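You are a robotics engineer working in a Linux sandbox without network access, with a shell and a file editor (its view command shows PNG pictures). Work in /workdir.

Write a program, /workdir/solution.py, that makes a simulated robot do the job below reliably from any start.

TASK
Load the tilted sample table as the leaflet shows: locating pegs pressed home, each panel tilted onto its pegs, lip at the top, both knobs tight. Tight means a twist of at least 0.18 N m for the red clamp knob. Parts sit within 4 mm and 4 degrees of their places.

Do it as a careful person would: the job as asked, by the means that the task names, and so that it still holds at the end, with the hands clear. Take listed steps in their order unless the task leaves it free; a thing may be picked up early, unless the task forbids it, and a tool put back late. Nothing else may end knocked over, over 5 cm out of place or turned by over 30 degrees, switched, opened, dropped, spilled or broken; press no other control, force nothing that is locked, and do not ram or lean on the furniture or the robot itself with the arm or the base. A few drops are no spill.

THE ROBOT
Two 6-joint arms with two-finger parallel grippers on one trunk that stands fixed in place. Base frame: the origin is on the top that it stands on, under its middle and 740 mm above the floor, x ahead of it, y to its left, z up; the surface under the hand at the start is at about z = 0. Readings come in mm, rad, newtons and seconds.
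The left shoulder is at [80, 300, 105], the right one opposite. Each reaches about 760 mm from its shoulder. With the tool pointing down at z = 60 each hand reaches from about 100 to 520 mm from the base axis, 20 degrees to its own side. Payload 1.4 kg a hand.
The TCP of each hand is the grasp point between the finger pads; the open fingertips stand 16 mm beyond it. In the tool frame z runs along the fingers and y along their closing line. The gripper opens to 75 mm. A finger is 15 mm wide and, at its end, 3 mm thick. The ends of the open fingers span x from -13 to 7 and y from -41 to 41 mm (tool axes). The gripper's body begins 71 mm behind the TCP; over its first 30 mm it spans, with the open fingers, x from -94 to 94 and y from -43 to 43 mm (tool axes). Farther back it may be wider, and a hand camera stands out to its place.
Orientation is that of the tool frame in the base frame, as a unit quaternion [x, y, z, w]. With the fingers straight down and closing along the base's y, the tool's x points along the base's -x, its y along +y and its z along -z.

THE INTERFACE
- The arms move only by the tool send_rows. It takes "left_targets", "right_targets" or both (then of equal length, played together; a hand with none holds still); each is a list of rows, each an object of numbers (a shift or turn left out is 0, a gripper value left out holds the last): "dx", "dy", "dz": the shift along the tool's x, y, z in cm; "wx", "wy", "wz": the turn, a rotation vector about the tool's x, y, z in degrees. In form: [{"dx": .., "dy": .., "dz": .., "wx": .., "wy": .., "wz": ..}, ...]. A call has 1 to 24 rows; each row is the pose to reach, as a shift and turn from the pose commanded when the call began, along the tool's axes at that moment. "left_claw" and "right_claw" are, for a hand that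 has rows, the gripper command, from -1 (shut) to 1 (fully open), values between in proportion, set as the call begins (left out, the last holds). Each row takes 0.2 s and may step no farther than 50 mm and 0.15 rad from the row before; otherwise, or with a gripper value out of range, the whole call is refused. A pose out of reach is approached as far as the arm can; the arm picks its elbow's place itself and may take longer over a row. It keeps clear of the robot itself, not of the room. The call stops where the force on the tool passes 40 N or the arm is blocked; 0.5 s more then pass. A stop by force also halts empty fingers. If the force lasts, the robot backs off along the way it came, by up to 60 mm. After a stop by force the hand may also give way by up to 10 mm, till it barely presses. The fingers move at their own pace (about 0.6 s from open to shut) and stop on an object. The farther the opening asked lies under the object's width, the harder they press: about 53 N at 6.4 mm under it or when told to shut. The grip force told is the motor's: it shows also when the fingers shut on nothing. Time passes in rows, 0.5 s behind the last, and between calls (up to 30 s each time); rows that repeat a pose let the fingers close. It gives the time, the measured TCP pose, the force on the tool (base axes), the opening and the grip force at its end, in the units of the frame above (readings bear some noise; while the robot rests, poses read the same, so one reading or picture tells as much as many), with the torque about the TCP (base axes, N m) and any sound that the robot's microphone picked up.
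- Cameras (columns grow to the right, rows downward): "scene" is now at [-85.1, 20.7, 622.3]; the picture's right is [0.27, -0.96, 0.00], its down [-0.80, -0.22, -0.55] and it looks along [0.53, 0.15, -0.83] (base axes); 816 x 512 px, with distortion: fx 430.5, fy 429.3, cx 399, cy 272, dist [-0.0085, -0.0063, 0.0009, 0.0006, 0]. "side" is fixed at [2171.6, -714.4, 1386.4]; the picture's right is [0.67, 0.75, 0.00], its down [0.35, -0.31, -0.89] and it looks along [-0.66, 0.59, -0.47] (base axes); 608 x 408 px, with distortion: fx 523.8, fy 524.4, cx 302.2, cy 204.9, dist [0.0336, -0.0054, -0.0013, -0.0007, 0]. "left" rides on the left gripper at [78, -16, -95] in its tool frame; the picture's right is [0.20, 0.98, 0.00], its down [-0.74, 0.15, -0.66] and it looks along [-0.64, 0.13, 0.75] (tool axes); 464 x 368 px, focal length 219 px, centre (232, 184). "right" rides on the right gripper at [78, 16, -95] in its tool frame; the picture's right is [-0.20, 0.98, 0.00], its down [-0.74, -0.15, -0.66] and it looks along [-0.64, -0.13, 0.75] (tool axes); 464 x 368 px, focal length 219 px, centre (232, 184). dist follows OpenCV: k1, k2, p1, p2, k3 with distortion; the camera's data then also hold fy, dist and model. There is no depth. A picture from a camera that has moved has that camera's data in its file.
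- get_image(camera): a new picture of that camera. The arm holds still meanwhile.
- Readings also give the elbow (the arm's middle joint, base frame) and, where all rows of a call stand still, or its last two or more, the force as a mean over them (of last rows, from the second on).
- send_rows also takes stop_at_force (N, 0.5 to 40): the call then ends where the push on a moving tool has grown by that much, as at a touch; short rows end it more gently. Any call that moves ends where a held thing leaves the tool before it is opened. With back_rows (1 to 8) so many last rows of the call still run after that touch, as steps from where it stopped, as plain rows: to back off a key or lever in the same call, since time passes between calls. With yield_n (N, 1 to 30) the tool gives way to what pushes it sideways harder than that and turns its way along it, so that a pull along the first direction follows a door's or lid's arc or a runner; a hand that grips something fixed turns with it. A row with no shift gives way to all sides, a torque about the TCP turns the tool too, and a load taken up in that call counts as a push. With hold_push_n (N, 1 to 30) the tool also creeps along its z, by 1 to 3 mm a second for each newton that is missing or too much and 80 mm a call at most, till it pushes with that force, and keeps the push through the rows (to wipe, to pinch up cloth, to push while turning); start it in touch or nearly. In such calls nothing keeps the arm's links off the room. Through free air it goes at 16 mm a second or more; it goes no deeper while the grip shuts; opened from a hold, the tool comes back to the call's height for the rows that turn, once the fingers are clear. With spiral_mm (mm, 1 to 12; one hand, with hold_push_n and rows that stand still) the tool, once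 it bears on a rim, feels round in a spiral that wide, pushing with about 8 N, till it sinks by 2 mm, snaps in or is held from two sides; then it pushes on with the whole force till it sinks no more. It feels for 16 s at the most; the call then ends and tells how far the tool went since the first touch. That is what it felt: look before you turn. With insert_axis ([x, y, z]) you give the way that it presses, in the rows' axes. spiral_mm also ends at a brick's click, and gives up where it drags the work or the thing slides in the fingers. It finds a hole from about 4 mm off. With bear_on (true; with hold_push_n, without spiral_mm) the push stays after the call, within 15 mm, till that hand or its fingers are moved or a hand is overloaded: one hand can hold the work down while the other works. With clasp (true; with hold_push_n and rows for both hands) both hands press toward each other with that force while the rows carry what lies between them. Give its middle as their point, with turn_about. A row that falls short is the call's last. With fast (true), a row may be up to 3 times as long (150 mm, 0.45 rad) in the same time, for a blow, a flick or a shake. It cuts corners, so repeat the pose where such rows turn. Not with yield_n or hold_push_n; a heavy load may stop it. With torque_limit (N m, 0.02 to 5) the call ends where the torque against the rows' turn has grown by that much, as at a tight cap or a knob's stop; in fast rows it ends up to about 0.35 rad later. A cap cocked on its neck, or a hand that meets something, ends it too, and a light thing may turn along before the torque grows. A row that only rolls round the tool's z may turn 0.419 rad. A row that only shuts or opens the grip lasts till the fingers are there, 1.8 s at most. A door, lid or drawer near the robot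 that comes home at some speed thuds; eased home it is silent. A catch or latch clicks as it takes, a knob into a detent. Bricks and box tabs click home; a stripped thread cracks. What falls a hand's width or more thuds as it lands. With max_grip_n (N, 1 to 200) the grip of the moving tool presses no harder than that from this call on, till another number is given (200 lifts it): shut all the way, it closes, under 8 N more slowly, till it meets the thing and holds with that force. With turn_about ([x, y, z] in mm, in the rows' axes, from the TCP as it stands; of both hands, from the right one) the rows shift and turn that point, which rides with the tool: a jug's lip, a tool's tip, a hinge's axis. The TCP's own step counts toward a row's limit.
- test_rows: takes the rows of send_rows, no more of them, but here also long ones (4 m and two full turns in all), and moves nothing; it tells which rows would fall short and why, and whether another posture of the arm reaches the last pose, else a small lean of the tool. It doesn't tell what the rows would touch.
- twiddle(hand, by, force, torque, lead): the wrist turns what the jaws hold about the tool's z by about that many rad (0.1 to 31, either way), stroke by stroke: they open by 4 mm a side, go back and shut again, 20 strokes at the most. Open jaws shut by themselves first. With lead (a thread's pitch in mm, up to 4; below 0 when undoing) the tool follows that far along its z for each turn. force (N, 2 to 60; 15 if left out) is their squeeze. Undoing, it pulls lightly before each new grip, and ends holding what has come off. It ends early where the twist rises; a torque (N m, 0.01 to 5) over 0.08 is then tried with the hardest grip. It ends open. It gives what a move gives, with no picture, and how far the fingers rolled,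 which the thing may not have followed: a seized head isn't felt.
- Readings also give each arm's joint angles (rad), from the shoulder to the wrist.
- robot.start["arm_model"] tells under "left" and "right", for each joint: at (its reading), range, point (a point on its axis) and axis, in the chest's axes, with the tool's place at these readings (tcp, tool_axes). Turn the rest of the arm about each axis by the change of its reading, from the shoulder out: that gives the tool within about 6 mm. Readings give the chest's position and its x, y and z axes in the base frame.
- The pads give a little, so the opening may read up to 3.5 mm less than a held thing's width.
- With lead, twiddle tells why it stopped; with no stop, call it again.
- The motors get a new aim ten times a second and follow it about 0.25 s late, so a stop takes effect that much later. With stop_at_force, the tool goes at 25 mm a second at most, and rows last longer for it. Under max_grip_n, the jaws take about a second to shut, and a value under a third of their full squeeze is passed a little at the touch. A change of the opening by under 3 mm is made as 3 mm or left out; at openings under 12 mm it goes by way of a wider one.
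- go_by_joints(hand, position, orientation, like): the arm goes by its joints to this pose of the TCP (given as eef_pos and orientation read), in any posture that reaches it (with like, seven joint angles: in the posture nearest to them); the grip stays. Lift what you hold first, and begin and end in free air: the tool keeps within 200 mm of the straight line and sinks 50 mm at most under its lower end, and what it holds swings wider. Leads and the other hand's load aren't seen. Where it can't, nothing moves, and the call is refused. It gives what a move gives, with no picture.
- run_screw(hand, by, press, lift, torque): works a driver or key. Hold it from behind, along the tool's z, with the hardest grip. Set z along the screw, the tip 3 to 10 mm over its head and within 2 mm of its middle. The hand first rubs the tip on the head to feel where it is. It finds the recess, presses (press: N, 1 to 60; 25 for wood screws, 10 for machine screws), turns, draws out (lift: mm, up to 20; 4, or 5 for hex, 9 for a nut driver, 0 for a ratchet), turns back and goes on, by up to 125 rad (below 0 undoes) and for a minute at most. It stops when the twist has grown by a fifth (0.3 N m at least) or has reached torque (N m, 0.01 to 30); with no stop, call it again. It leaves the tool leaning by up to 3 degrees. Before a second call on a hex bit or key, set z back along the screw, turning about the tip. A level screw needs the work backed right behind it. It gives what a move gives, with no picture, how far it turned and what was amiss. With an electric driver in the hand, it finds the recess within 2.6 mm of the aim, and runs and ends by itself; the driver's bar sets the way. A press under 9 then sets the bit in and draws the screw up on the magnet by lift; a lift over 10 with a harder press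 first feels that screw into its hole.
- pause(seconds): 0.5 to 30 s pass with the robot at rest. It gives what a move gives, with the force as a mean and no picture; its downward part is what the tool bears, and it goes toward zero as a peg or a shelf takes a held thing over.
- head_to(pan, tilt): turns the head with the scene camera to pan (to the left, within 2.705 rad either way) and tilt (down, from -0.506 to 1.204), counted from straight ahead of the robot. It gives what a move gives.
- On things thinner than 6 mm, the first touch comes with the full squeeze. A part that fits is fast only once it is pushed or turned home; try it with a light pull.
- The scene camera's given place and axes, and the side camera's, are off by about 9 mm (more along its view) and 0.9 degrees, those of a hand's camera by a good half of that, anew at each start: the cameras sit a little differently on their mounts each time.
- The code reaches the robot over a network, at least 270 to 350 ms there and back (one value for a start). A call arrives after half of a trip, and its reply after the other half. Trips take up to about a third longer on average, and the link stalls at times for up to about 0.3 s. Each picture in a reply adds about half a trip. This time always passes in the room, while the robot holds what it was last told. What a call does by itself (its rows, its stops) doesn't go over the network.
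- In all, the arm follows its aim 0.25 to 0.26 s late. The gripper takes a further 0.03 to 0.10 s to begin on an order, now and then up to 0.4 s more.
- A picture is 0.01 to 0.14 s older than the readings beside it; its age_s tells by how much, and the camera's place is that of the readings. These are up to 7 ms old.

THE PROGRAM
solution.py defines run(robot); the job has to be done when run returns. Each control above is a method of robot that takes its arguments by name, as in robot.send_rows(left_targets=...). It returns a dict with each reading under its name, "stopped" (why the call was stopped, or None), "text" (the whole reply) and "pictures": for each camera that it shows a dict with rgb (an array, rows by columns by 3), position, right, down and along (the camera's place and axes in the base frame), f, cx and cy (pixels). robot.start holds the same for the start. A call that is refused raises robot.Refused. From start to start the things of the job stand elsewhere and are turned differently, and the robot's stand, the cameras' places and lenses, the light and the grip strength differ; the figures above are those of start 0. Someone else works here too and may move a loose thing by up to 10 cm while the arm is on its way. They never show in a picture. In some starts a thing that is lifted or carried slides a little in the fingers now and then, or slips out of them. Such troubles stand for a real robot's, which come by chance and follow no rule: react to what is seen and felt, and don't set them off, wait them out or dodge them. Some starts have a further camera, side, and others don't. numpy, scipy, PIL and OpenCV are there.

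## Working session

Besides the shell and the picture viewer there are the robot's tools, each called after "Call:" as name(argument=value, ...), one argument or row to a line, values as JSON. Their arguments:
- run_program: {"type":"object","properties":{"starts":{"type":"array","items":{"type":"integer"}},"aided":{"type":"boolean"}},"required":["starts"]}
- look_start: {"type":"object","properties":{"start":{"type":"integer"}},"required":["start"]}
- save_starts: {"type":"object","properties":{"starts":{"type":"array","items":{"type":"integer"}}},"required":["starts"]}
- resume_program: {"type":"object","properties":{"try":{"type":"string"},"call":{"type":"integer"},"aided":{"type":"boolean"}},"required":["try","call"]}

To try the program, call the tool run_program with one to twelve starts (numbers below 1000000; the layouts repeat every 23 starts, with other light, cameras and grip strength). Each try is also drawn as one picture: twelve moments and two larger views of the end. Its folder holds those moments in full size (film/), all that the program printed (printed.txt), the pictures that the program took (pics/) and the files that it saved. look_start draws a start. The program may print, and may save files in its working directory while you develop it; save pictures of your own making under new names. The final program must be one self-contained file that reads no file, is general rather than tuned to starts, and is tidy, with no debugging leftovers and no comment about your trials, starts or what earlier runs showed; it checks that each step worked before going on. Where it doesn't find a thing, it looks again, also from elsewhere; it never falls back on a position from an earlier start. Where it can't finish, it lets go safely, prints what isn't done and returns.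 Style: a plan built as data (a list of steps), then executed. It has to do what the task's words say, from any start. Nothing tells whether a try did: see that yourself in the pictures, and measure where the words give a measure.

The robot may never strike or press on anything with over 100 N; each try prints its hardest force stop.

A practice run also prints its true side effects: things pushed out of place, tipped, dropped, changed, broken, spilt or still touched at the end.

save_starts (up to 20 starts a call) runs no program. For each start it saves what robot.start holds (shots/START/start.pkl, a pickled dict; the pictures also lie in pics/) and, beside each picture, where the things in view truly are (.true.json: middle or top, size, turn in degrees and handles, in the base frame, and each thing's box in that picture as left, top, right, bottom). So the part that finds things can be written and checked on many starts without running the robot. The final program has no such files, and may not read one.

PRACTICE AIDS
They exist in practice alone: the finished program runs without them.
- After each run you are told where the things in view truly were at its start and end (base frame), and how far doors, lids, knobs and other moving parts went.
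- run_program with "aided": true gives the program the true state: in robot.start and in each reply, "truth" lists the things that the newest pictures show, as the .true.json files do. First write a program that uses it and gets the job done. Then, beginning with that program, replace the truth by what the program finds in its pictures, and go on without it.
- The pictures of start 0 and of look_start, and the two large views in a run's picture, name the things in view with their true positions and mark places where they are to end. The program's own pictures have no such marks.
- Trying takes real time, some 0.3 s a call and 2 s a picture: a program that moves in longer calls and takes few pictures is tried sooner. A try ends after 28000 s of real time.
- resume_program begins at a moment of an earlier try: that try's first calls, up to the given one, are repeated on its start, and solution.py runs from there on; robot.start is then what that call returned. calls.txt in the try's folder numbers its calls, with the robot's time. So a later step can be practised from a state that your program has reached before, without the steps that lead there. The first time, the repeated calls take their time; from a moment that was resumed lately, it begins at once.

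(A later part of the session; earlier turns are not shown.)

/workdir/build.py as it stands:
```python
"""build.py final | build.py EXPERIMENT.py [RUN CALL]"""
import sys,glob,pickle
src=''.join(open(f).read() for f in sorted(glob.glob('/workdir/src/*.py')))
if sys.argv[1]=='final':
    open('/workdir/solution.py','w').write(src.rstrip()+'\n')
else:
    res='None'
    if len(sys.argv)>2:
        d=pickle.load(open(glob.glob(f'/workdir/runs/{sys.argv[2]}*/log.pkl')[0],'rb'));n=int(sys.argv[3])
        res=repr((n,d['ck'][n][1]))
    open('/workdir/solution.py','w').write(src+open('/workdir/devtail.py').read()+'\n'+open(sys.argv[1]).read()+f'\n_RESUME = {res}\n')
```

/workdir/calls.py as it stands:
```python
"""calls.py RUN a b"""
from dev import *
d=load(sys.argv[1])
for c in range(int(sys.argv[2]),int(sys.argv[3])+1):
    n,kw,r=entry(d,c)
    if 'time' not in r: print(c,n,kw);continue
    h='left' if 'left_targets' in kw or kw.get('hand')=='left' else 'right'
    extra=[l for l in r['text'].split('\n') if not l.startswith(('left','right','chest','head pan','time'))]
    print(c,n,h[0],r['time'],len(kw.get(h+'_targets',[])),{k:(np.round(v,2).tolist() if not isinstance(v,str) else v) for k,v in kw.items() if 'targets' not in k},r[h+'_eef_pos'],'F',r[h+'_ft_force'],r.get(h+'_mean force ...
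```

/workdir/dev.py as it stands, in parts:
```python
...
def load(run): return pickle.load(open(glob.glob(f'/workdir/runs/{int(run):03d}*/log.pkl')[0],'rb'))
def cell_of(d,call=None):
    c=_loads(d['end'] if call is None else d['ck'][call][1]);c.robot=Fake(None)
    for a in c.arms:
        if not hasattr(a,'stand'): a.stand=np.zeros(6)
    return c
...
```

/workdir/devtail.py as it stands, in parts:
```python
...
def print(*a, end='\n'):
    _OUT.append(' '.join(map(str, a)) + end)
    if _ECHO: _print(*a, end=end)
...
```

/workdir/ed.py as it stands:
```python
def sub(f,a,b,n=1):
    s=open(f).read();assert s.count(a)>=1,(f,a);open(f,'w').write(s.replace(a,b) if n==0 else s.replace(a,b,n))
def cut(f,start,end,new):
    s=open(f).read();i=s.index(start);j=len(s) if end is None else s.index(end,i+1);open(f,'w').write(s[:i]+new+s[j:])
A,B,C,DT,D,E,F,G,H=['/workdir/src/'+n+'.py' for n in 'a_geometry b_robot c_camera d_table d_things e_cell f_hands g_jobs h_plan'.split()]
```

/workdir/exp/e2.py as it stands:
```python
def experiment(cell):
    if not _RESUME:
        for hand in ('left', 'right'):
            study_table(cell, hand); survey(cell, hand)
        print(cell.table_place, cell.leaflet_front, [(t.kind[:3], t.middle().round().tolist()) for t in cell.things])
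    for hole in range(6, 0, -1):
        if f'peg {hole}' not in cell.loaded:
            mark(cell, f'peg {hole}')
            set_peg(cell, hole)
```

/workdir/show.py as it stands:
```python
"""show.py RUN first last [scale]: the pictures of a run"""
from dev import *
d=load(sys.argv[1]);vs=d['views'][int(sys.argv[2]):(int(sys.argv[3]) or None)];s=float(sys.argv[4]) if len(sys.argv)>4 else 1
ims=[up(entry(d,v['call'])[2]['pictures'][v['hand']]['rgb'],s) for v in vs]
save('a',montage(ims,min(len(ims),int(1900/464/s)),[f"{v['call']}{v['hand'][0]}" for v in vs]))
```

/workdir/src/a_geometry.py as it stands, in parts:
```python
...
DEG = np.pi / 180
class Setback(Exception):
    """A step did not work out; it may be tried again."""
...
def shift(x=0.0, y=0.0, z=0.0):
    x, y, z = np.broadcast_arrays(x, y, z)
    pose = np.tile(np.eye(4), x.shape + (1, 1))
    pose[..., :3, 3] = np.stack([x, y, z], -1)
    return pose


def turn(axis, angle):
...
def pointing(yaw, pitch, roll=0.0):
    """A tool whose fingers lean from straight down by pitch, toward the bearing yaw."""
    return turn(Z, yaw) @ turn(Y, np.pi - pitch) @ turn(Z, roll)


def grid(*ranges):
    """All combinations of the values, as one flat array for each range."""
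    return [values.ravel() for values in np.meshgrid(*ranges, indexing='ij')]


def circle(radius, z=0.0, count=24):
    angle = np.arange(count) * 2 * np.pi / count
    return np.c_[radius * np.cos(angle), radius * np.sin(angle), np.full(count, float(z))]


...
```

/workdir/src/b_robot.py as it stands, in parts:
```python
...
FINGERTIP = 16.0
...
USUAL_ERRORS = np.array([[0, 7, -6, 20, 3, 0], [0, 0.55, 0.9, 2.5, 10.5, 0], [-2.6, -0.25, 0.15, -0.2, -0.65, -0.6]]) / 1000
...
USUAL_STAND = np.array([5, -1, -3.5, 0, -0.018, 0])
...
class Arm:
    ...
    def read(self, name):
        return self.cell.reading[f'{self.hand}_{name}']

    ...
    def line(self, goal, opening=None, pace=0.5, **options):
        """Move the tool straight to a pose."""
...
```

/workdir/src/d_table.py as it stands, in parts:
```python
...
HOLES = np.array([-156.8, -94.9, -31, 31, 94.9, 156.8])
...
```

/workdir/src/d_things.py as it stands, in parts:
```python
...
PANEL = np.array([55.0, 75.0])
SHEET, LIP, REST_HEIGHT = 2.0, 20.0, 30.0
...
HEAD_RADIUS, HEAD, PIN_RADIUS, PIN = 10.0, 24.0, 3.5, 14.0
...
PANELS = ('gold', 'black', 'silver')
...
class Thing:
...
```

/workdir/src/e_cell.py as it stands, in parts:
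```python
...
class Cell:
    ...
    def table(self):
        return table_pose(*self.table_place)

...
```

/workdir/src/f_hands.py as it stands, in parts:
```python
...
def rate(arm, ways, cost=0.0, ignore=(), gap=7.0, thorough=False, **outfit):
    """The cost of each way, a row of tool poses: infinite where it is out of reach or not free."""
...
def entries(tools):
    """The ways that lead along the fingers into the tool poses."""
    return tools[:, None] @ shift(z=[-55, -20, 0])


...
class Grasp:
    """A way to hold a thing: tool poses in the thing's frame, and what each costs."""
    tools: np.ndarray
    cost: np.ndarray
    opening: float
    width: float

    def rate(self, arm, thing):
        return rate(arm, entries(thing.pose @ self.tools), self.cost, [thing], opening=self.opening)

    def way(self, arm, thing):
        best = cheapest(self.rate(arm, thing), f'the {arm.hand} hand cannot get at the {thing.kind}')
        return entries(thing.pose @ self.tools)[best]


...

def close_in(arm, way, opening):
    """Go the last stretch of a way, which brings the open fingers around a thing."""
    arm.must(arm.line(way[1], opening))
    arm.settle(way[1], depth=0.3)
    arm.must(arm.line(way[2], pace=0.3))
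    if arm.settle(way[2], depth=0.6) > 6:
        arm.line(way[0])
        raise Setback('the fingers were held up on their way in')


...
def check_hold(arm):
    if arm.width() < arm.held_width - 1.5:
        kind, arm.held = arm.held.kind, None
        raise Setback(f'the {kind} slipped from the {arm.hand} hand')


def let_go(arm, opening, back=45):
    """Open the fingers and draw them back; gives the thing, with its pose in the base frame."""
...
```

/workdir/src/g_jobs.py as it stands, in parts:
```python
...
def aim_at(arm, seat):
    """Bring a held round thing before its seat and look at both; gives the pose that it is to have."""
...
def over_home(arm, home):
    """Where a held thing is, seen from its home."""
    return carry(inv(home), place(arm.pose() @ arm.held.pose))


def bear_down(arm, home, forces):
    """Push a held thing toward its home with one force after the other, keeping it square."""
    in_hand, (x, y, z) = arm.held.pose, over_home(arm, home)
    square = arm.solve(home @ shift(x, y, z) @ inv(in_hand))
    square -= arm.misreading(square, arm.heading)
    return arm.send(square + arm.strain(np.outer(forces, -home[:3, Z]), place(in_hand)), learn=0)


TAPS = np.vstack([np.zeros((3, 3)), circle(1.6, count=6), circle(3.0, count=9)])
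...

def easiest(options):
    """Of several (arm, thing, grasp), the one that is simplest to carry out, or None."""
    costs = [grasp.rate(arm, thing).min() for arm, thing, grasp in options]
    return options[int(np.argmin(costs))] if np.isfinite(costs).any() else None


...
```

Call:
resume_program(
  try="022_start0",
  call=104,
)

```text
start 0: the program ran to its end; ended at 366 s after 73 calls; force stops 0; side effects: tt peg3 is still touched; picture: runs/023_start0/film.png
truly, at the start (base frame, mm): silver sample panel middle [152.0, 460.0, 41.0], turned -122.0 degrees; gold sample panel middle [440.0, 510.0, 41.0], turned -112.0 degrees; black sample panel middle [523.0, -87.0, 41.0], turned -61.0 degrees; white locating peg middle [220.0, 33.0, 10.0], turned -3.0 degrees; white locating peg middle [277.0, 3.0, 10.0], turned -16.0 degrees; white locating peg middle [238.0, -120.0, 25.0], turned -90.0 degrees; white locating peg middle [292.0, -120.0, 25.0], turned -90.0 degrees; white locating peg middle [277.0, -253.0, 10.0], turned 42.0 degrees; white locating peg middle [292.0, -172.0, 25.0], turned -90.0 degrees; red clamp knob middle [417.0, -219.0, 13.0], turned -47.0 degrees; red clamp knob middle [435.0, -332.0, 13.0], turned -76.0 degrees; peg block middle [265.0, -120.0, 10.0], turned -90.0 degrees; panel rest middle [152.0, 460.0, 15.0], turned -122.0 degrees; panel rest middle [523.0, -87.0, 15.0], turned -61.0 degrees; panel rest middle [440.0, 510.0, 15.0], turned -112.0 degrees; batch tag carton middle [700.0, -435.0, 45.0], turned -101.0 degrees
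truly, at the end (base frame, mm): silver sample panel middle [152.0, 460.0, 41.0], turned -122.0 degrees; gold sample panel middle [440.0, 510.0, 41.0], turned -112.0 degrees; black sample panel middle [523.0, -87.0, 41.0], turned -61.0 degrees; white locating peg middle [220.0, 33.0, 10.0], turned -3.0 degrees; white locating peg middle [277.0, 3.0, 10.0], turned -16.0 degrees; white locating peg middle [329.0, 105.0, 67.0], turned -97.0 degrees; white locating peg middle [300.0, 167.0, 98.0], turned -67.0 degrees; white locating peg middle [277.0, -253.0, 10.0], turned 42.0 degrees; white locating peg middle [329.0, 43.0, 67.0], turned -57.0 degrees; red clamp knob middle [417.0, -219.0, 13.0], turned -47.0 degrees; red clamp knob middle [435.0, -332.0, 13.0], turned -76.0 degrees; panel rest middle [152.0, 460.0, 15.0], turned -122.0 degrees; peg block middle [265.0, -120.0, 10.0], turned -90.0 degrees; panel rest middle [440.0, 510.0, 15.0], turned -112.0 degrees; panel rest middle [523.0, -87.0, 15.0], turned -61.0 degrees
.3], [-0.7, -0.9, -2.1], [-0.6, -1.2, -2.0], [1.8, -0.5, -2.6]] [ 0.25 -1.02 -1.99] [1.07 0.45 0.29]
6 0.06 [[-0.4, -1.3, -1.7], [-3.4, -2.9, -2.2], [0.2, -1.9, -2.3], [0.4, -1.0, -1.9], [0.3, -2.7, -2.4], [0.9, -0.5, -1.7], [0.0, -3.6, -2.3], [2.0, -1.4, -1.9]] [ 0.01 -1.91 -2.08] [1.47 0.99 0.27]

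calls 177 pictures 2 cpu 2.2
```

```bash
cd /workdir && cat runs/023*/out.txt | cut -c1-1200
```

```text
in hand [0.84 0.3  0.22 0.  ] table 113 0.86 [ 0.2   0.07 -0.  ]
10 0.06 [[2.0, 0.1, -2.2], [-1.8, -2.2, -1.6], [-2.8, -2.3, -2.4], [0.3, 0.4, -1.7], [-1.8, -0.3, -1.8], [-0.5, -0.7, -1.9], [-2.1, -1.4, -2.0], [-0.2, -1.3, -1.5]] [-0.83 -0.97 -1.86] [1.47 0.94 0.28]
10 0.15 [[-2.2, -1.2, -1.9], [-0.2, -1.1, -2.0], [0.6, -0.8, -2.9], [-1.3, -0.7, -1.7], [-0.2, 0.5, -1.8], [1.7, -0.0, -2.5], [1.9, 1.4, -1.6], [-1.1, -0.9, -1.9]] [-0.11 -0.35 -2.05] [1.35 0.84 0.4 ]
20 0.15 [[-1.3, -1.4, -1.9], [0.9, -0.6, -1.7], [-0.6, -1.6, -1.7], [1.0, -0.4, -1.7], [1.3, -1.5, -2.3], [-0.7, -0.9, -2.1], [-0.6, -1.2, -2.0], [1.8, -0.5, -2.6]] [ 0.25 -1.02 -1.99] [1.07 0.45 0.29]
6 0.06 [[-0.4, -1.3, -1.7], [-3.4, -2.9, -2.2], [0.2, -1.9, -2.3], [0.4, -1.0, -1.9], [0.3, -2.7, -2.4], [0.9, -0.5, -1.7], [0.0, -3.6, -2.3], [2.0, -1.4, -1.9]] [ 0.01 -1.91 -2.08] [1.47 0.99 0.27]
```

```bash
cd /workdir && export OMP_NUM_THREADS=1 && cat > t1.py <<'E'
from ed import *
cut(G,'TAPS = ','def easiest(','''TAPS = np.vstack([np.zeros((6, 3)), circle(1.5, count=6), circle(2.5, count=8), np.zeros((2, 3))])[:, :2]


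def tap_in(arm, home, entry):
    """Tap a held thing around its seat till it passes the height at which it would bear on the rim."""
    drift = np.zeros(2)
    for k, offset in enumerate(TAPS):
        over, under = (home @ shift(*offset - drift, entry + z) @ inv(arm.held.pose) for z in (10, -17))
        arm.line(over, learn=0)
        arm.line(under, pace=0.13, learn=0)
        check_hold(arm)
        reached = over_home(arm, home)
        print(f'tap{k}', reached.round(1), end=' ')
        if reached[Z] < entry - 6.5:
            return True
        drift += 0.3 * (reached[:2] - offset)
    return False


def press_home(arm, home):
    """Push ever harder on a peg in its hole; tells whether it went home."""
    for force in (18, 25, 32):
        heard = bear_down(arm, home, [force - 6, force, force, force]).get('heard', '')
        print(force, over_home(arm, home).round(1), heard, end=' ')
        if 'snap' in heard:
            break
    bear_down(arm, home, [force / 2, 0, 0])
    print(arm.hand, over_home(arm, home).round(1))
    return 'snap' in heard or over_home(arm, home)[Z] < -2


def press_peg(arm, name, seat):
    for _ in range(3):
        home = aim_at(arm, seat)
        if tap_in(arm, home, PIN) and press_home(arm, home):
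            let_go(arm, 44)
            arm.cell.loaded[name] = Thing('peg', seat)
            return
        arm.line(home @ shift(z=45) @ inv(arm.held.pose), learn=0)
    raise Setback(f'{name} did not go home')


''')
E
python3 t1.py && python3 build.py exp/e2.py 022 104
```

```text
(no output)
```

Call:
resume_program(
  try="022_start0",
  call=104,
)

```text
start 0: the program ran to its end; ended at 546 s after 163 calls; force stops 0; side effects: none; picture: runs/024_start0/film.png
truly, at the start (base frame, mm): silver sample panel middle [152.0, 460.0, 41.0], turned -122.0 degrees; gold sample panel middle [440.0, 510.0, 41.0], turned -112.0 degrees; black sample panel middle [523.0, -87.0, 41.0], turned -61.0 degrees; white locating peg middle [220.0, 33.0, 10.0], turned -3.0 degrees; white locating peg middle [277.0, 3.0, 10.0], turned -16.0 degrees; white locating peg middle [238.0, -120.0, 25.0], turned -90.0 degrees; white locating peg middle [292.0, -120.0, 25.0], turned -90.0 degrees; white locating peg middle [277.0, -253.0, 10.0], turned 42.0 degrees; white locating peg middle [292.0, -172.0, 25.0], turned -90.0 degrees; red clamp knob middle [417.0, -219.0, 13.0], turned -47.0 degrees; red clamp knob middle [435.0, -332.0, 13.0], turned -76.0 degrees; peg block middle [265.0, -120.0, 10.0], turned -90.0 degrees; panel rest middle [152.0, 460.0, 15.0], turned -122.0 degrees; panel rest middle [523.0, -87.0, 15.0], turned -61.0 degrees; panel rest middle [440.0, 510.0, 15.0], turned -112.0 degrees; batch tag carton middle [700.0, -435.0, 45.0], turned -101.0 degrees
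truly, at the end (base frame, mm): silver sample panel middle [152.0, 460.0, 41.0], turned -122.0 degrees; gold sample panel middle [440.0, 510.0, 41.0], turned -112.0 degrees; black sample panel middle [523.0, -87.0, 41.0], turned -61.0 degrees; white locating peg middle [329.0, 231.0, 67.0], turned -90.0 degrees; white locating peg middle [328.0, 295.0, 67.0], turned -70.0 degrees; white locating peg middle [329.0, 105.0, 67.0], turned -97.0 degrees; white locating peg middle [329.0, 169.0, 67.0], turned -69.0 degrees; white locating peg middle [328.0, 357.0, 67.0], turned -9.0 degrees; white locating peg middle [329.0, 43.0, 67.0], turned -57.0 degrees; red clamp knob middle [417.0, -219.0, 13.0], turned -47.0 degrees; red clamp knob middle [435.0, -332.0, 13.0], turned -76.0 degrees; panel rest middle [152.0, 460.0, 15.0], turned -122.0 degrees; panel rest middle [440.0, 510.0, 15.0], turned -112.0 degrees; peg block middle [265.0, -120.0, 10.0], turned -90.0 degrees
[ 1.8  1.8 -4.2] snap left [ 2.5  1.4 -3.6]
--- peg 1 call 217 t 446.9
handover 46 0.9583333333333334 [ 6.16  0.01 -1.8 ]
in hand [ 2.5  -0.47  1.85  0.01] table 71 0.92 [ 0.09 -0.38 -0.09]
tap0 [-5.1  2.1 10.4] tap1 [-1.6 -0.1 10.3] tap2 [1.1 1.  2. ] 18 [ 0.2  0.5 -1.9] snap left [ 0.1  0.1 -1.8]

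calls 267 pictures 22 cpu 13.3
```

```bash
cd /workdir && cat runs/024*/out.txt | cut -c1-1200
```

```text
--- peg 4 call 104 t 216.7
in hand [1.27 0.27 0.85 0.  ] table 115 0.86 [-0.07 -0.21 -0.06]
tap0 [ 1.1 -0.6  4.9] 18 [ 0.5 -2.5 -4.6] snap right [ 3.2 -1.2 -3.2]
--- peg 3 call 118 t 243.8
handover 47 0.9791666666666666 [ 6.    0.36 -1.78]
in hand [ 0.99 -0.64 -0.26  0.  ] table 136 0.82 [1.47 1.57 0.8 ]
tap0 [-4.8 -1.6  8.8] tap1 [-2.8 -2.   8.7] tap2 [-0.7 -1.7  9. ] tap3 [-2.4 -0.2  8.9] tap4 [-0.1 -0.6  8.7] tap5 [ 0.7 -0.4  8.8] tap6 [3.4 0.6 8.9] tap7 [1.8 1.  1.7] 18 [1.9 2.2 0.3]  25 [ 1.2  1.9 -3.8] snap left [ 1.6  0.2 -3.1]
--- peg 2 call 169 t 345.8
handover 47 0.9791666666666666 [ 6.12 -0.1  -1.87]
in hand [ 1.19 -0.58  0.38  0.  ] table 72 0.8 [1.47 0.37 1.76]
tap0 [-3.3  1.3  8.6] tap1 [-2.2  0.   8.7] tap2 [-1.   0.6  8.4] tap3 [-2.6  0.6  8.2] tap4 [ 0.  -0.2  8.6] tap5 [0.6 0.  8.4] tap6 [0.7 0.5 8.2] tap7 [1.6 0.2 8.5] tap8 [ 0.9  2.1 -0.1] 18 [ 1.8  1.8 -4.2] snap left [ 2.5  1.4 -3.6]
--- peg 1 call 217 t 446.9
handover 46 0.9583333333333334 [ 6.16  0.01 -1.8 ]
in hand [ 2.5  -0.47  1.85  0.01] table 71 0.92 [ 0.09 -0.38 -0.09]
tap0 [-5.1  2.1 10.4] tap1 [-1.6 -0.1 10.3] tap2 [1.1 1.  2. ] 18 [ 0.2  0.5 -1.9] snap left [ 0.1  0.1 -1.8]
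```

```bash
cd /workdir && export OMP_NUM_THREADS=1 && python3 show.py 24 2 10 && python3 calls.py 24 118 150 | cut -c1-200
```

```text
118 send_rows r 243.8 5 {} [284.8, 171.0, 114.5] F [1.3, 5.3, -0.6]  w 44.4 []
119 send_rows r 248.4 18 {'right_claw': 1.0} [237.9, 58.6, 96.5] F [0.2, 5.4, -0.3]  w 75.1 []
120 send_rows r 252.8 18 {'right_claw': 1.0} [206.2, 31.8, 79.1] F [-0.7, 3.6, -0.4]  w 75.1 []
121 get_image {'camera': 'right'}
122 send_rows r 256.0 4 {'right_claw': -0.31} [206.2, 34.9, 46.3] F [1.0, 0.7, 1.6]  w 26.1 []
123 send_rows r 257.2 2 {} [205.0, 32.4, 42.7] F [0.1, -2.5, 1.1]  w 26.1 []
124 send_rows r 258.4 2 {} [205.3, 33.1, 43.1] F [1.2, 2.4, 0.2]  w 26.1 []
125 send_rows r 260.1 4 {} [206.5, 32.8, 25.6] F [-0.4, 1.3, 1.5]  w 26.1 []
126 send_rows r 262.0 3 {'max_grip_n': 200, 'right_claw': -1.0} [206.3, 32.7, 23.6] F [0.0, 1.3, 1.8] [-0.01, 1.51, 2.17] w 6.4 []
127 send_rows r 263.7 4 {} [206.6, 30.9, 57.1] F [-0.2, -0.3, -3.7]  w 6.4 []
128 send_rows r 269.2 21 {} [240.8, -12.4, 100.9] F [2.5, 2.4, 0.4]  w 6.4 []
129 send_rows r 274.3 21 {} [248.4, -60.3, 100.2] F [4.5, 0.7, -1.0]  w 6.4 []
130 get_image {'camera': 'right'}
131 send_rows l 279.0 17 {'left_claw': 1.0} [206.6, -2.5, 161.1] F [1.5, -1.7, 4.2]  w 75.1 []
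132 get_image {'camera': 'left'}
133 send_rows l 281.3 5 {'left_claw': 0.17} [222.7, -25.8, 135.9] F [-1.9, 2.5, -1.4]  w 44.1 []
134 send_rows l 282.5 2 {} [222.6, -27.2, 136.6] F [-1.3, 2.6, -1.0]  w 44.1 []
135 send_rows l 283.8 2 {} [223.6, -28.2, 138.3] F [0.2, -1.3, -0.6]  w 44.1 []
136 send_rows l 285.0 2 {} [223.9, -27.7, 142.1] F [2.5, -2.8, 1.3]  w 44.1 []
137 send_rows l 286.6 4 {} [228.4, -39.8, 125.1] F [-1.2, 1.5, 1.5]  w 44.1 []
138 send_rows l 287.8 2 {} [229.6, -39.5, 123.4] F [3.1, -0.7, 4.1]  w 44.1 []
139 send_rows l 289.1 2 {} [230.5, -39.1, 122.7] F [2.2, -2.7, 0.6]  w 44.1 []
140 send_rows l 290.3 2 {} [230.4, -37.8, 125.3] F [1.3, -2.6, 0.1]  w 44.1 []
141 get_image {'camera': 'left'}
142 get_image {'camera': 'right'}
143 send_rows l 293.0 3 {'max_grip_n': 200, 'left_claw': -1.0} [229.5, -37.1, 123.6] F [2.5, -3.5, 1.1] [3.29, -4.02, 1.42] w 18.6 []
144 send_rows r 294.6 3 {'max_grip_n': 200, 'right_claw': 0.07} [247.8, -61.2, 100.2] F [1.2, 0.2, -0.2] [1.42, 0.75, -0.59] w 39.4 []
145 send_rows l 296.6 5 {} [214.7, -10.1, 157.0] F [-1.7, -1.3, -4.5]  w 18.6 []
146 send_rows r 301.4 19 {} [230.7, -447.0, 279.8] F [2.1, 2.4, -4.8]  w 39.4 []
147 send_rows l 305.1 14 {} [278.1, 230.4, 115.1] F [1.4, -1.3, 1.9]  w 18.6 []
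148 get_image {'camera': 'left'}
149 send_rows l 307.2 4 {} [295.3, 228.1, 96.1] F [-1.2, -1.7, 1.8]  w 18.6 []
150 send_rows l 309.6 8 {} [304.5, 227.5, 84.3] F [-19.9, 0.0, 14.9]  w 18.6 []
```

View /workdir/v/a.png

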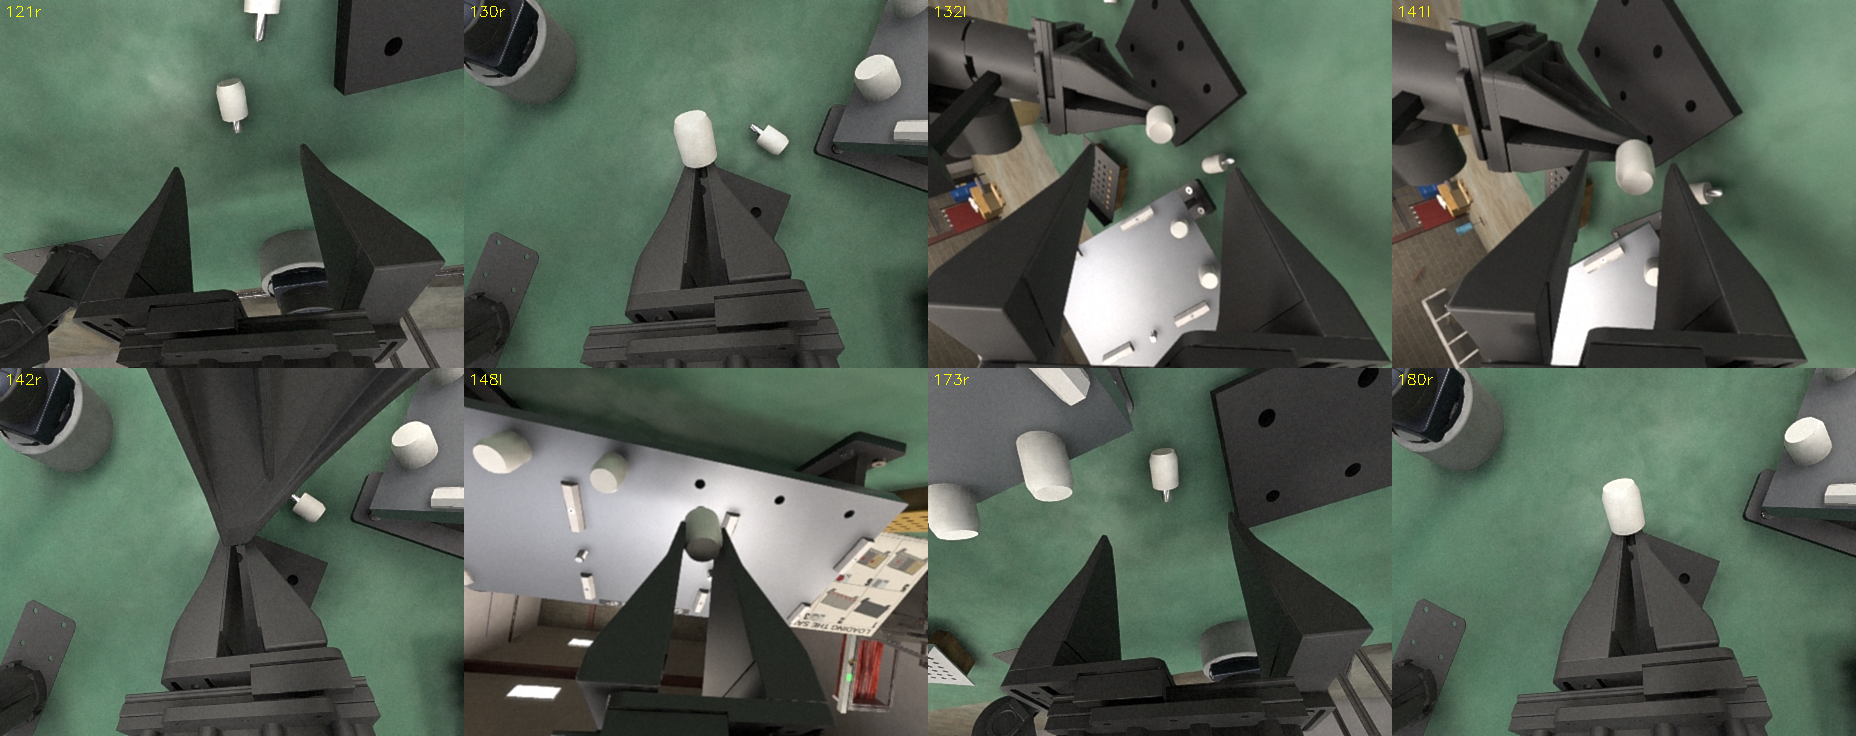

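```bash
cd /workdir && export OMP_NUM_THREADS=1 && python3 -c "
import pickle
L=pickle.load(open('layouts.pkl','rb'));print(type(L),len(L));k=list(L)[0] if isinstance(L,dict) else 0;print(k,str(L[k])[:1500])
"; head -c 1500 truth_all.txt; ls shots | head -30
```

```text
<class 'dict'> 23
0 [('batch tag carton', [700.0, -435.0, 45.0], -101.0, 0.0), ('black sample panel', [523.0, -87.0, 41.0], -61.0, 0.0), ('gold sample panel', [440.0, 510.0, 41.0], -112.0, 0.0), ('peg block', [265.0, -120.0, 10.0], -90.0, 0.0), ('red clamp knob', [417.0, -219.0, 13.0], -47.0, 0.0), ('red clamp knob', [435.0, -332.0, 13.0], -76.0, 0.0), ('silver sample panel', [152.0, 460.0, 41.0], -122.0, 0.0), ('white locating peg', [220.0, 33.0, 10.0], -3.0, 90.0), ('white locating peg', [238.0, -120.0, 25.0], -90.0, 0.0), ('white locating peg', [277.0, -253.0, 10.0], 42.0, 90.0), ('white locating peg', [277.0, 3.0, 10.0], -16.0, 90.0), ('white locating peg', [292.0, -172.0, 25.0], -90.0, 0.0), ('white locating peg', [292.0, -120.0, 25.0], -90.0, 0.0)]
0
     batch tag carton [700.0, -435.0, 45.0] [140.0, 110.0, 90.0] -101.0 0
     black sample panel [523.0, -87.0, 41.0] [110.0, 150.0, 22.0] -61.0 0
     gold sample panel [440.0, 510.0, 41.0] [110.0, 150.0, 22.0] -112.0 0
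     peg block [265.0, -120.0, 10.0] [156.0, 100.0, 20.0] -90.0 0
     red clamp knob [417.0, -219.0, 13.0] [40.0, 40.0, 26.0] -47.0 0
     red clamp knob [435.0, -332.0, 13.0] [40.0, 40.0, 26.0] -76.0 0
     silver sample panel [152.0, 460.0, 41.0] [110.0, 150.0, 22.0] -122.0 0
     white locating peg [220.0, 33.0, 10.0] [20.0, 20.0, 38.0] -3.0 90
     white locating peg [238.0, -120.0, 25.0] [20.0, 20.0, 38.0] -90.0 0
     white locating peg [277.0, -253.0, 10.0] [20.0, 20.0, 38.0] 42.0 90
     white locating peg [277.0, 3.0, 10.0] [20.0, 20.0, 38.0] -16.0 90
     white locating peg [292.0, -172.0, 25.0] [20.0, 20.0, 38.0] -90.0 0
     white locating peg [292.0, -120.0, 25.0] [20.0, 20.0, 38.0] -90.0 0
1
     batch tag carton [750.0, -485.0, 45.0] [140.0, 110.0, 90.0] -101.0 0
     black sample panel [541.0, -136.0, 41.0] [110.0, 150.0, 22.0] -57.0 0
     gold sample panel [469.0, 472.0, 41.0] [110.0, 150.0, 22.0] -113.0 0
     peg block [327.0, -152.0, 10.0] [156.0, 100.0, 20.0] -98.0 0
     red clamp knob [405.0, -318.0, 13.0] [40.0, 40.0, 26.0] -68.0 0
     red clamp knob [538.0, -287.0, 13.0] [40.0, 40.0, 26.0] 30.0 0
     silver sample panel [268.0, 372.0, 41.0] [110.0, 150.0, 22.0] -64.0 0
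     white locating peg [172.0, -238.0, 10.0] [20.0, 20.0, 0
1
10
11
12
13
14
15
16
17
18
19
2
20
21
22
23
24
25
26
27
28
29
3
30
31
32
33
34
35
```

```bash
cd /workdir && export OMP_NUM_THREADS=1 && cat > t1.py <<'E'
from ed import *
sub(G,"""        arm.line(under, pace=0.13, learn=0)
        check_hold(arm)
        reached = over_home(arm, home)
        print(f'tap{k}', reached.round(1), end=' ')
        if reached[Z] < entry - 6.5:
            return True
        drift += 0.3 * (reached[:2] - offset)
""","""        arm.line(under, pace=0.13, learn=0)
        drift += 0.3 * (over_home(arm, home)[:2] - offset)
        print(f'tap{k}', over_home(arm, home).round(1), end=' ')
        bear_down(arm, home, [6, 9, 9])
        check_hold(arm)
        print(over_home(arm, home)[Z].round(1), end=' ')
        if over_home(arm, home)[Z] < entry - 7:
            return True
""")
sub(G,'for z in (10, -17))','for z in (10, -8))')
s=open(F).read()
sub(F,'''def close_in(''','''def by_the_lip():
    """Grasps of a panel's lip. Where the fingers come askew, the panel swings square as it is lifted."""
    along, lean, flip, skew = grid([-32, -16, 0, 16, 32], np.arange(-30, 46, 15) * DEG, [0, np.pi], np.arange(0, 46, 5) * DEG)
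    low = 4.5 + 6 * np.abs(np.sin(lean)) + 7 * np.sin(skew)
    tips = shift(along, PANEL[Y] - SHEET / 2, low)
    back = pointing(flip, lean) @ shift(z=-FINGERTIP)
    askew = shift(0, (LIP - low) / 2 * np.sin(skew) * np.cos(skew), (LIP - low) / 2 * np.sin(skew) ** 2) @ turn(X, skew)
    cost = 6 * skew + 1.5 * np.abs(lean) + np.abs(along) / 40
    return Grasp(tips @ askew @ back, cost, 24, SHEET, tips @ back)


PANEL_BY_LIP = by_the_lip()


def close_in(''')
sub(F,'''    width: float

''','''    width: float
    square: np.ndarray = None    # the tool poses once the thing hangs in the fingers

''')
E
python3 t1.py; cat > t2.py <<'E'
from dev import *
import time
L=pickle.load(open('layouts.pkl','rb'))
d=load(24);c=cell_of(d)
c.reading=dict(c.reading)
park_q=[-0.7,-0.55,0,1.75,1.15,np.pi/2,0]
for a in c.arms: a.errors=USUAL_ERRORS;a.stand=USUAL_STAND;c.reading[a.hand+'_joint angles']=park_q;a.held=None
along, lean, flip, skew = grid([-32, -16, 0, 16, 32], np.arange(-30, 46, 15), [0, 1], np.arange(0, 46, 5))
TP={}
for l in open('truth_all.txt'): pass
def layings(table,seat,in_hand,tilt=12*DEG):
    edge=shift(0,-PANEL[Y],-SHEET)
    P=np.array([table@seat@edge@shift(0,y,z)@turn(X,a)@inv(edge) for y,z,a in ((15,35,tilt),(4,0,tilt),(0,0,0))])
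    return P[None]@in_hand[:,None]
import sys
tabs=pickle.load(open('tabs.pkl','rb')) if os.path.exists('tabs.pkl') else None
print(tabs)
for tx,ty in [(332,0),(382,0),(332,100),(382,100),(332,200),(382,200)]:
    c.table_place=np.array([tx,ty,0.]);c.things=[];c.rests={};c.leaflet_front=None
    c.loaded={f'peg {k+1}':Thing('peg',shift(HOLES[k])) for k in range(6)}
    for j,kind in enumerate(PANELS):
        seat=shift(126*(j-1),85,2)
        for a in c.arms:
            m=skew==0
            r=rate(a,layings(c.table(),seat,PANEL_BY_LIP.square[m]),PANEL_BY_LIP.cost[m],[],gap=5,thorough=True,opening=24)
            b=r.argmin()
            print(tx,ty,kind,a.hand,np.isfinite(r).sum(),round(r[b],2),along[m][b],lean[m][b],flip[m][b],end=' | ')
        print()
E
python3 t2.py; grep -n "sample table" -A0 truth_all.txt | head -3; python3 -c "
import json;print(json.load(open('/workdir/shots/1/pics/000_scene.true.json')))" | cut -c1-1500
```

```text
None
332 0 gold left 44 1.75 0 0 0 | 332 0 gold right 14 2.2 0 15 1 | 
332 0 black left 30 1.85 0 0 0 | 332 0 black right 30 1.85 0 0 1 | 
332 0 silver left 14 2.18 0 15 0 | 332 0 silver right 44 1.76 0 0 1 | 
382 0 gold left 47 1.72 0 0 0 | 382 0 gold right 12 2.37 0 30 1 | 
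382 0 black left 31 1.81 0 0 0 | 382 0 black right 31 1.81 0 0 1 | 
382 0 silver left 13 2.36 0 30 0 | 382 0 silver right 47 1.72 0 0 1 | 
332 100 gold left 51 1.7 0 0 0 | 332 100 gold right 7 3.21 0 45 1 | 
332 100 black left 40 1.77 0 0 0 | 332 100 black right 16 2.08 0 15 1 | 
332 100 silver left 25 1.86 0 0 0 | 332 100 silver right 33 1.83 0 0 1 | 
382 100 gold left 53 1.67 0 0 0 | 382 100 gold right 4 3.37 0 45 1 | 
382 100 black left 43 1.74 0 0 0 | 382 100 black right 16 2.19 0 15 1 | 
382 100 silver left 27 1.86 0 0 0 | 382 100 silver right 34 1.79 0 0 1 | 
332 200 gold left 52 1.65 0 0 1 | 332 200 gold right 0 inf -32 -30 0 | 
332 200 black left 49 1.7 0 0 0 | 332 200 black right 8 2.62 0 30 1 | 
332 200 silver left 36 1.79 0 0 0 | 332 200 silver right 19 2.06 0 15 1 | 
382 200 gold left 55 1.63 0 0 1 | 382 200 gold right 0 inf -32 -30 0 | 
382 200 black left 51 1.68 0 0 0 | 382 200 black right 7 3.22 0 45 1 | 
382 200 silver left 41 1.76 0 0 0 | 382 200 silver right 20 2.07 0 15 1 | 
{'time_s': 0.0, 'things': [{'name': 'silver sample panel', 'centre': [268.0, 372.0, 41.0], 'size': [110.0, 150.0, 22.0], 'yaw': -64.0, 'tilt': 0, 'foot_top_z': [30.0, 52.0], 'box': [277, 290, 313, 314]}, {'name': 'gold sample panel', 'centre': [469.0, 472.0, 41.0], 'size': [110.0, 150.0, 22.0], 'yaw': -113.0, 'tilt': 0, 'foot_top_z': [30.0, 52.0], 'box': [314, 310, 341, 336]}, {'name': 'black sample panel', 'centre': [541.0, -136.0, 41.0], 'size': [110.0, 150.0, 22.0], 'yaw': -57.0, 'tilt': 0, 'foot_top_z': [30.0, 52.0], 'box': [168, 371, 215, 408]}, {'name': 'white locating peg', 'centre': [241.0, -29.0, 10.0], 'size': [20.0, 20.0, 38.0], 'yaw': 76.0, 'tilt': 90, 'foot_top_z': [0.0, 20.0], 'box': [202, 329, 212, 334]}, {'name': 'white locating peg', 'centre': [296.0, 51.0, 10.0],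 'size': [20.0, 20.0, 38.0], 'yaw': 31.0, 'tilt': 90, 'foot_top_z': [0.0, 20.0], 'box': [224, 331, 232, 337]}, {'name': 'white locating peg', 'centre': [300.0, -148.0, 25.0], 'size': [20.0, 20.0, 38.0], 'yaw': -98.0, 'tilt': 0, 'foot_top_z': [6.0, 44.0], 'box': [176, 344, 183, 351]}, {'name': 'white locating peg', 'centre': [353.0, -156.0, 25.0], 'size': [20.0, 20.0, 38.0], 'yaw': -98.0, 'tilt': 0, 'foot_top_z': [6.0, 44.0], 'box': [176, 354, 183, 361]}, {'name': 'white locating peg', 'centre': [172.0, -238.0, 10.0], 'size': [20.0, 20.0, 38.0], 'yaw': 126.0, 'tilt': 90, 'foot_top_z': [0.0, 20.0], 'box': [152, 334, 161, 341]}, {'name': 'white locating peg', 'centre': [346.0, -207.0, 25.0], 'size': [20
```

```bash
cd /workdir && export OMP_NUM_THREADS=1 && cat > t3.py <<'E'
exec(open('t2.py').read().split("import sys")[0])
for k,lay in L.items():
    c.loaded={f'peg {k+1}':Thing('peg',shift(HOLES[k])) for k in range(6)}
    print(k,end=' ')
    for j,kind in enumerate(PANELS):
        t=[x for x in lay if x[0].startswith(kind)][0]
        P=shift(t[1][0],t[1][1],32)@turn(Z,t[2]*DEG)
        a=c.right if kind=='black' else c.left
        c.table_place=np.array([382,100,0.]);th=Thing(kind,P);c.things=[th];c.rests={kind:P}
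        c.loaded={}
        tp=c.table_place;c.table_place=None
        r=rate(a,entries(P@PANEL_BY_LIP.tools),PANEL_BY_LIP.cost,[th],thorough=True,opening=24)
        b=r.argmin();print(kind[0],t[1][:2],t[2],np.isfinite(r).sum(),(along[b],lean[b],flip[b],skew[b]).__repr__().replace('np.int64',''),end=' ')
        if kind=='black':
            for tab in [(382,100),(332,200),(382,200)]:
                c.table_place=np.array([*tab,0.]);c.things=[];c.rests={}
                r2=rate(a,layings(c.table(),shift(0,85,2),PANEL_BY_LIP.square),r,[],gap=5,opening=24);b=r2.argmin()
                print('|',(along[b],lean[b],flip[b],skew[b]).__repr__().replace('np.int64','').replace('(','').replace(')','') if np.isfinite(r2[b]) else 'NONE',end=' ')
    print()
E
python3 t3.py | sed 's/\.0//g; s/[()]//g'
```

```text
0 g [440, 510] -112 194 0, 30, 1, 0 b [523, -87] -61 263 0, 0, 1, 25 | 0, 15, 1, 25 | 0, 30, 1, 30 | 32, 30, 1, 30 s [152, 460] -122 89 0, 0, 1, 0 
1 g [469, 472] -113 207 0, 30, 1, 0 b [541, -136] -57 260 0, 0, 1, 20 | 0, 15, 1, 25 | NONE | NONE s [268, 372] -64 459 0, 0, 1, 0 
2 g [486, 462] -99 314 0, -30, 0, 0 b [609, -66] -91 86 0, -15, 0, 35 | 0, 30, 1, 35 | 0, 30, 1, 35 | 0, 45, 1, 35 s [270, 357] -85 457 0, 0, 1, 0 
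3 g [388, 459] -76 477 0, 0, 0, 5 b [527, -164] -90 293 0, -15, 0, 15 | 0, 30, 1, 15 | 0, 30, 1, 15 | 0, 45, 1, 15 s [194, 399] -81 380 0, 0, 1, 0 
4 g [490, 429] -79 320 0, 0, 0, 15 b [549, -188] -80 291 0, 0, 0, 20 | 0, 15, 1, 25 | 0, 30, 1, 25 | 32, 30, 1, 25 s [245, 388] -82 435 0, 0, 1, 0 
5 g [407, 415] -81 481 0, 0, 0, 5 b [492, -116] -97 299 0, -30, 0, 0 | 0, 30, 1, 10 | 0, 30, 1, 10 | 0, 45, 1, 0 s [206, 397] -68 413 0, 0, 1, 0 
6 g [447, 410] -92 427 0, 0, 0, 5 b [506, -208] -59 348 0, -15, 1, 10 | 0, 15, 1, 15 | NONE | NONE s [230, 402] -71 432 0, 0, 1, 0 
7 g [414, 425] -108 334 0, 15, 1, 0 b [560, -96] -74 194 0, 0, 0, 30 | 0, 15, 1, 30 | 0, 30, 1, 30 | 32, 30, 1, 30 s [197, 422] -113 238 0, 0, 1, 0 
8 g [460, 451] -61 397 0, 0, 1, 10 b [597, -160] -108 159 0, -30, 0, 15 | 0, 30, 1, 25 | 0, 45, 1, 15 | 0, 45, 1, 15 s [227, 288] -74 397 0, 0, 1, 0 
9 g [457, 330] -73 435 0, 0, 1, 5 b [497, -208] -91 373 0, 0, 0, 10 | 0, 30, 1, 10 | 0, 30, 1, 10 | 0, 45, 1, 10 s [242, 275] -82 415 0, 0, 1, 0 
10 g [479, 417] -97 370 0, -15, 0, 5 b [584, -175] -119 128 0, 45, 1, 5 | 0, 45, 1, 5 | 0, 45, 1, 5 | 0, 45, 1, 5 s [264, 364] -60 454 0, 0, 1, 0 
11 g [437, 433] -74 451 0, 0, 0, 10 b [541, -150] -106 235 0, -30, 0, 5 | 0, 30, 1, 15 | 0, 45, 1, 5 | 0, 45, 1, 5 s [233, 424] -110 281 0, 0, 1, 0 
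12 g [471, 330] -99 425 0, 0, 0, 10 b [504, -269] -90 394 0, 0, 0, 15 | 0, 15, 1, 15 | 0, 30, 1, 15 | 32, 30, 1, 15 s [255, 355] -128 300 0, 0, 1, 0 
13 g [475, 451] -78 364 0, 0, 0, 10 b [534, -113] -78 268 0, 0, 0, 25 | 0, 15, 1, 25 | 0, 30, 1, 25 | 0, 45, 1, 25 s [256, 361] -66 451 0, 0, 1, 0 
14 g [392, 453] -102 353 0, 15, 1, 0 b [484, -189] -76 407 0, 0, 0, 10 | 0, 15, 1, 15 | 0, 30, 1, 15 | 32, 30, 1, 15 s [222, 279] -56 329 0, 0, 0, 0 
15 g [434, 446] -89 418 0, 0, 0, 5 b [563, -142] -118 132 0, 45, 1, 0 | 0, 45, 1, 0 | 0, 45, 1, 0 | 0, 45, 1, 0 s [252, 416] -93 397 0, 0, 1, 0 
16 g [430, 427] -93 417 0, -15, 0, 0 b [624, -140] -69 81 0, 0, 1, 40 | 0, 15, 1, 40 | 0, 30, 1, 45 | 32, 30, 1, 45 s [224, 361] -90 401 0, 0, 1, 0 
17 g [465, 461] -56 372 0, 0, 1, 10 b [512, -184] -89 338 0, 0, 0, 15 | 0, 15, 1, 15 | 0, 30, 1, 15 | 0, 45, 1, 15 s [255, 342] -70 439 0, 0, 1, 0 
18 g [427, 452] -87 424 0, 0, 0, 5 b [570, -204] -68 235 0, 0, 1, 25 | 0, 15, 1, 25 | 0, 30, 1, 30 | 16, 30, 1, 35 s [223, 443] -98 321 0, 0, 1, 0 
19 g [443, 384] -82 454 0, 0, 0, 5 b [599, -115] -126 87 16, 45, 1, 0 | 0, 45, 1, 5 | 0, 45, 1, 5 | 0, 45, 1, 5 s [271, 353] -90 458 0, 0, 1, 0 
20 g [468, 389] -58 387 0, -15, 1, 5 b [597, -131] -114 108 0, 45, 1, 15 | 0, 45, 1, 15 | 0, 45, 1, 15 | 0, 45, 1, 15 s [240, 305] -125 367 0, 0, 1, 0 
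21 g [504, 420] -99 311 0, -15, 0, 10 b [535, -138] -67 289 0, 0, 1, 20 | 0, 15, 1, 25 | 0, 30, 1, 25 | 32, 30, 1, 30 s [273, 368] -89 458 0, 0, 1, 0 
22 g [469, 342] -111 378 0, -15, 0, 0 b [459, -296] -71 428 0, 0, 1, 5 | 0, 15, 1, 10 | NONE | NONE s [244, 258] -89 420 0, 0, 1, 0 
```

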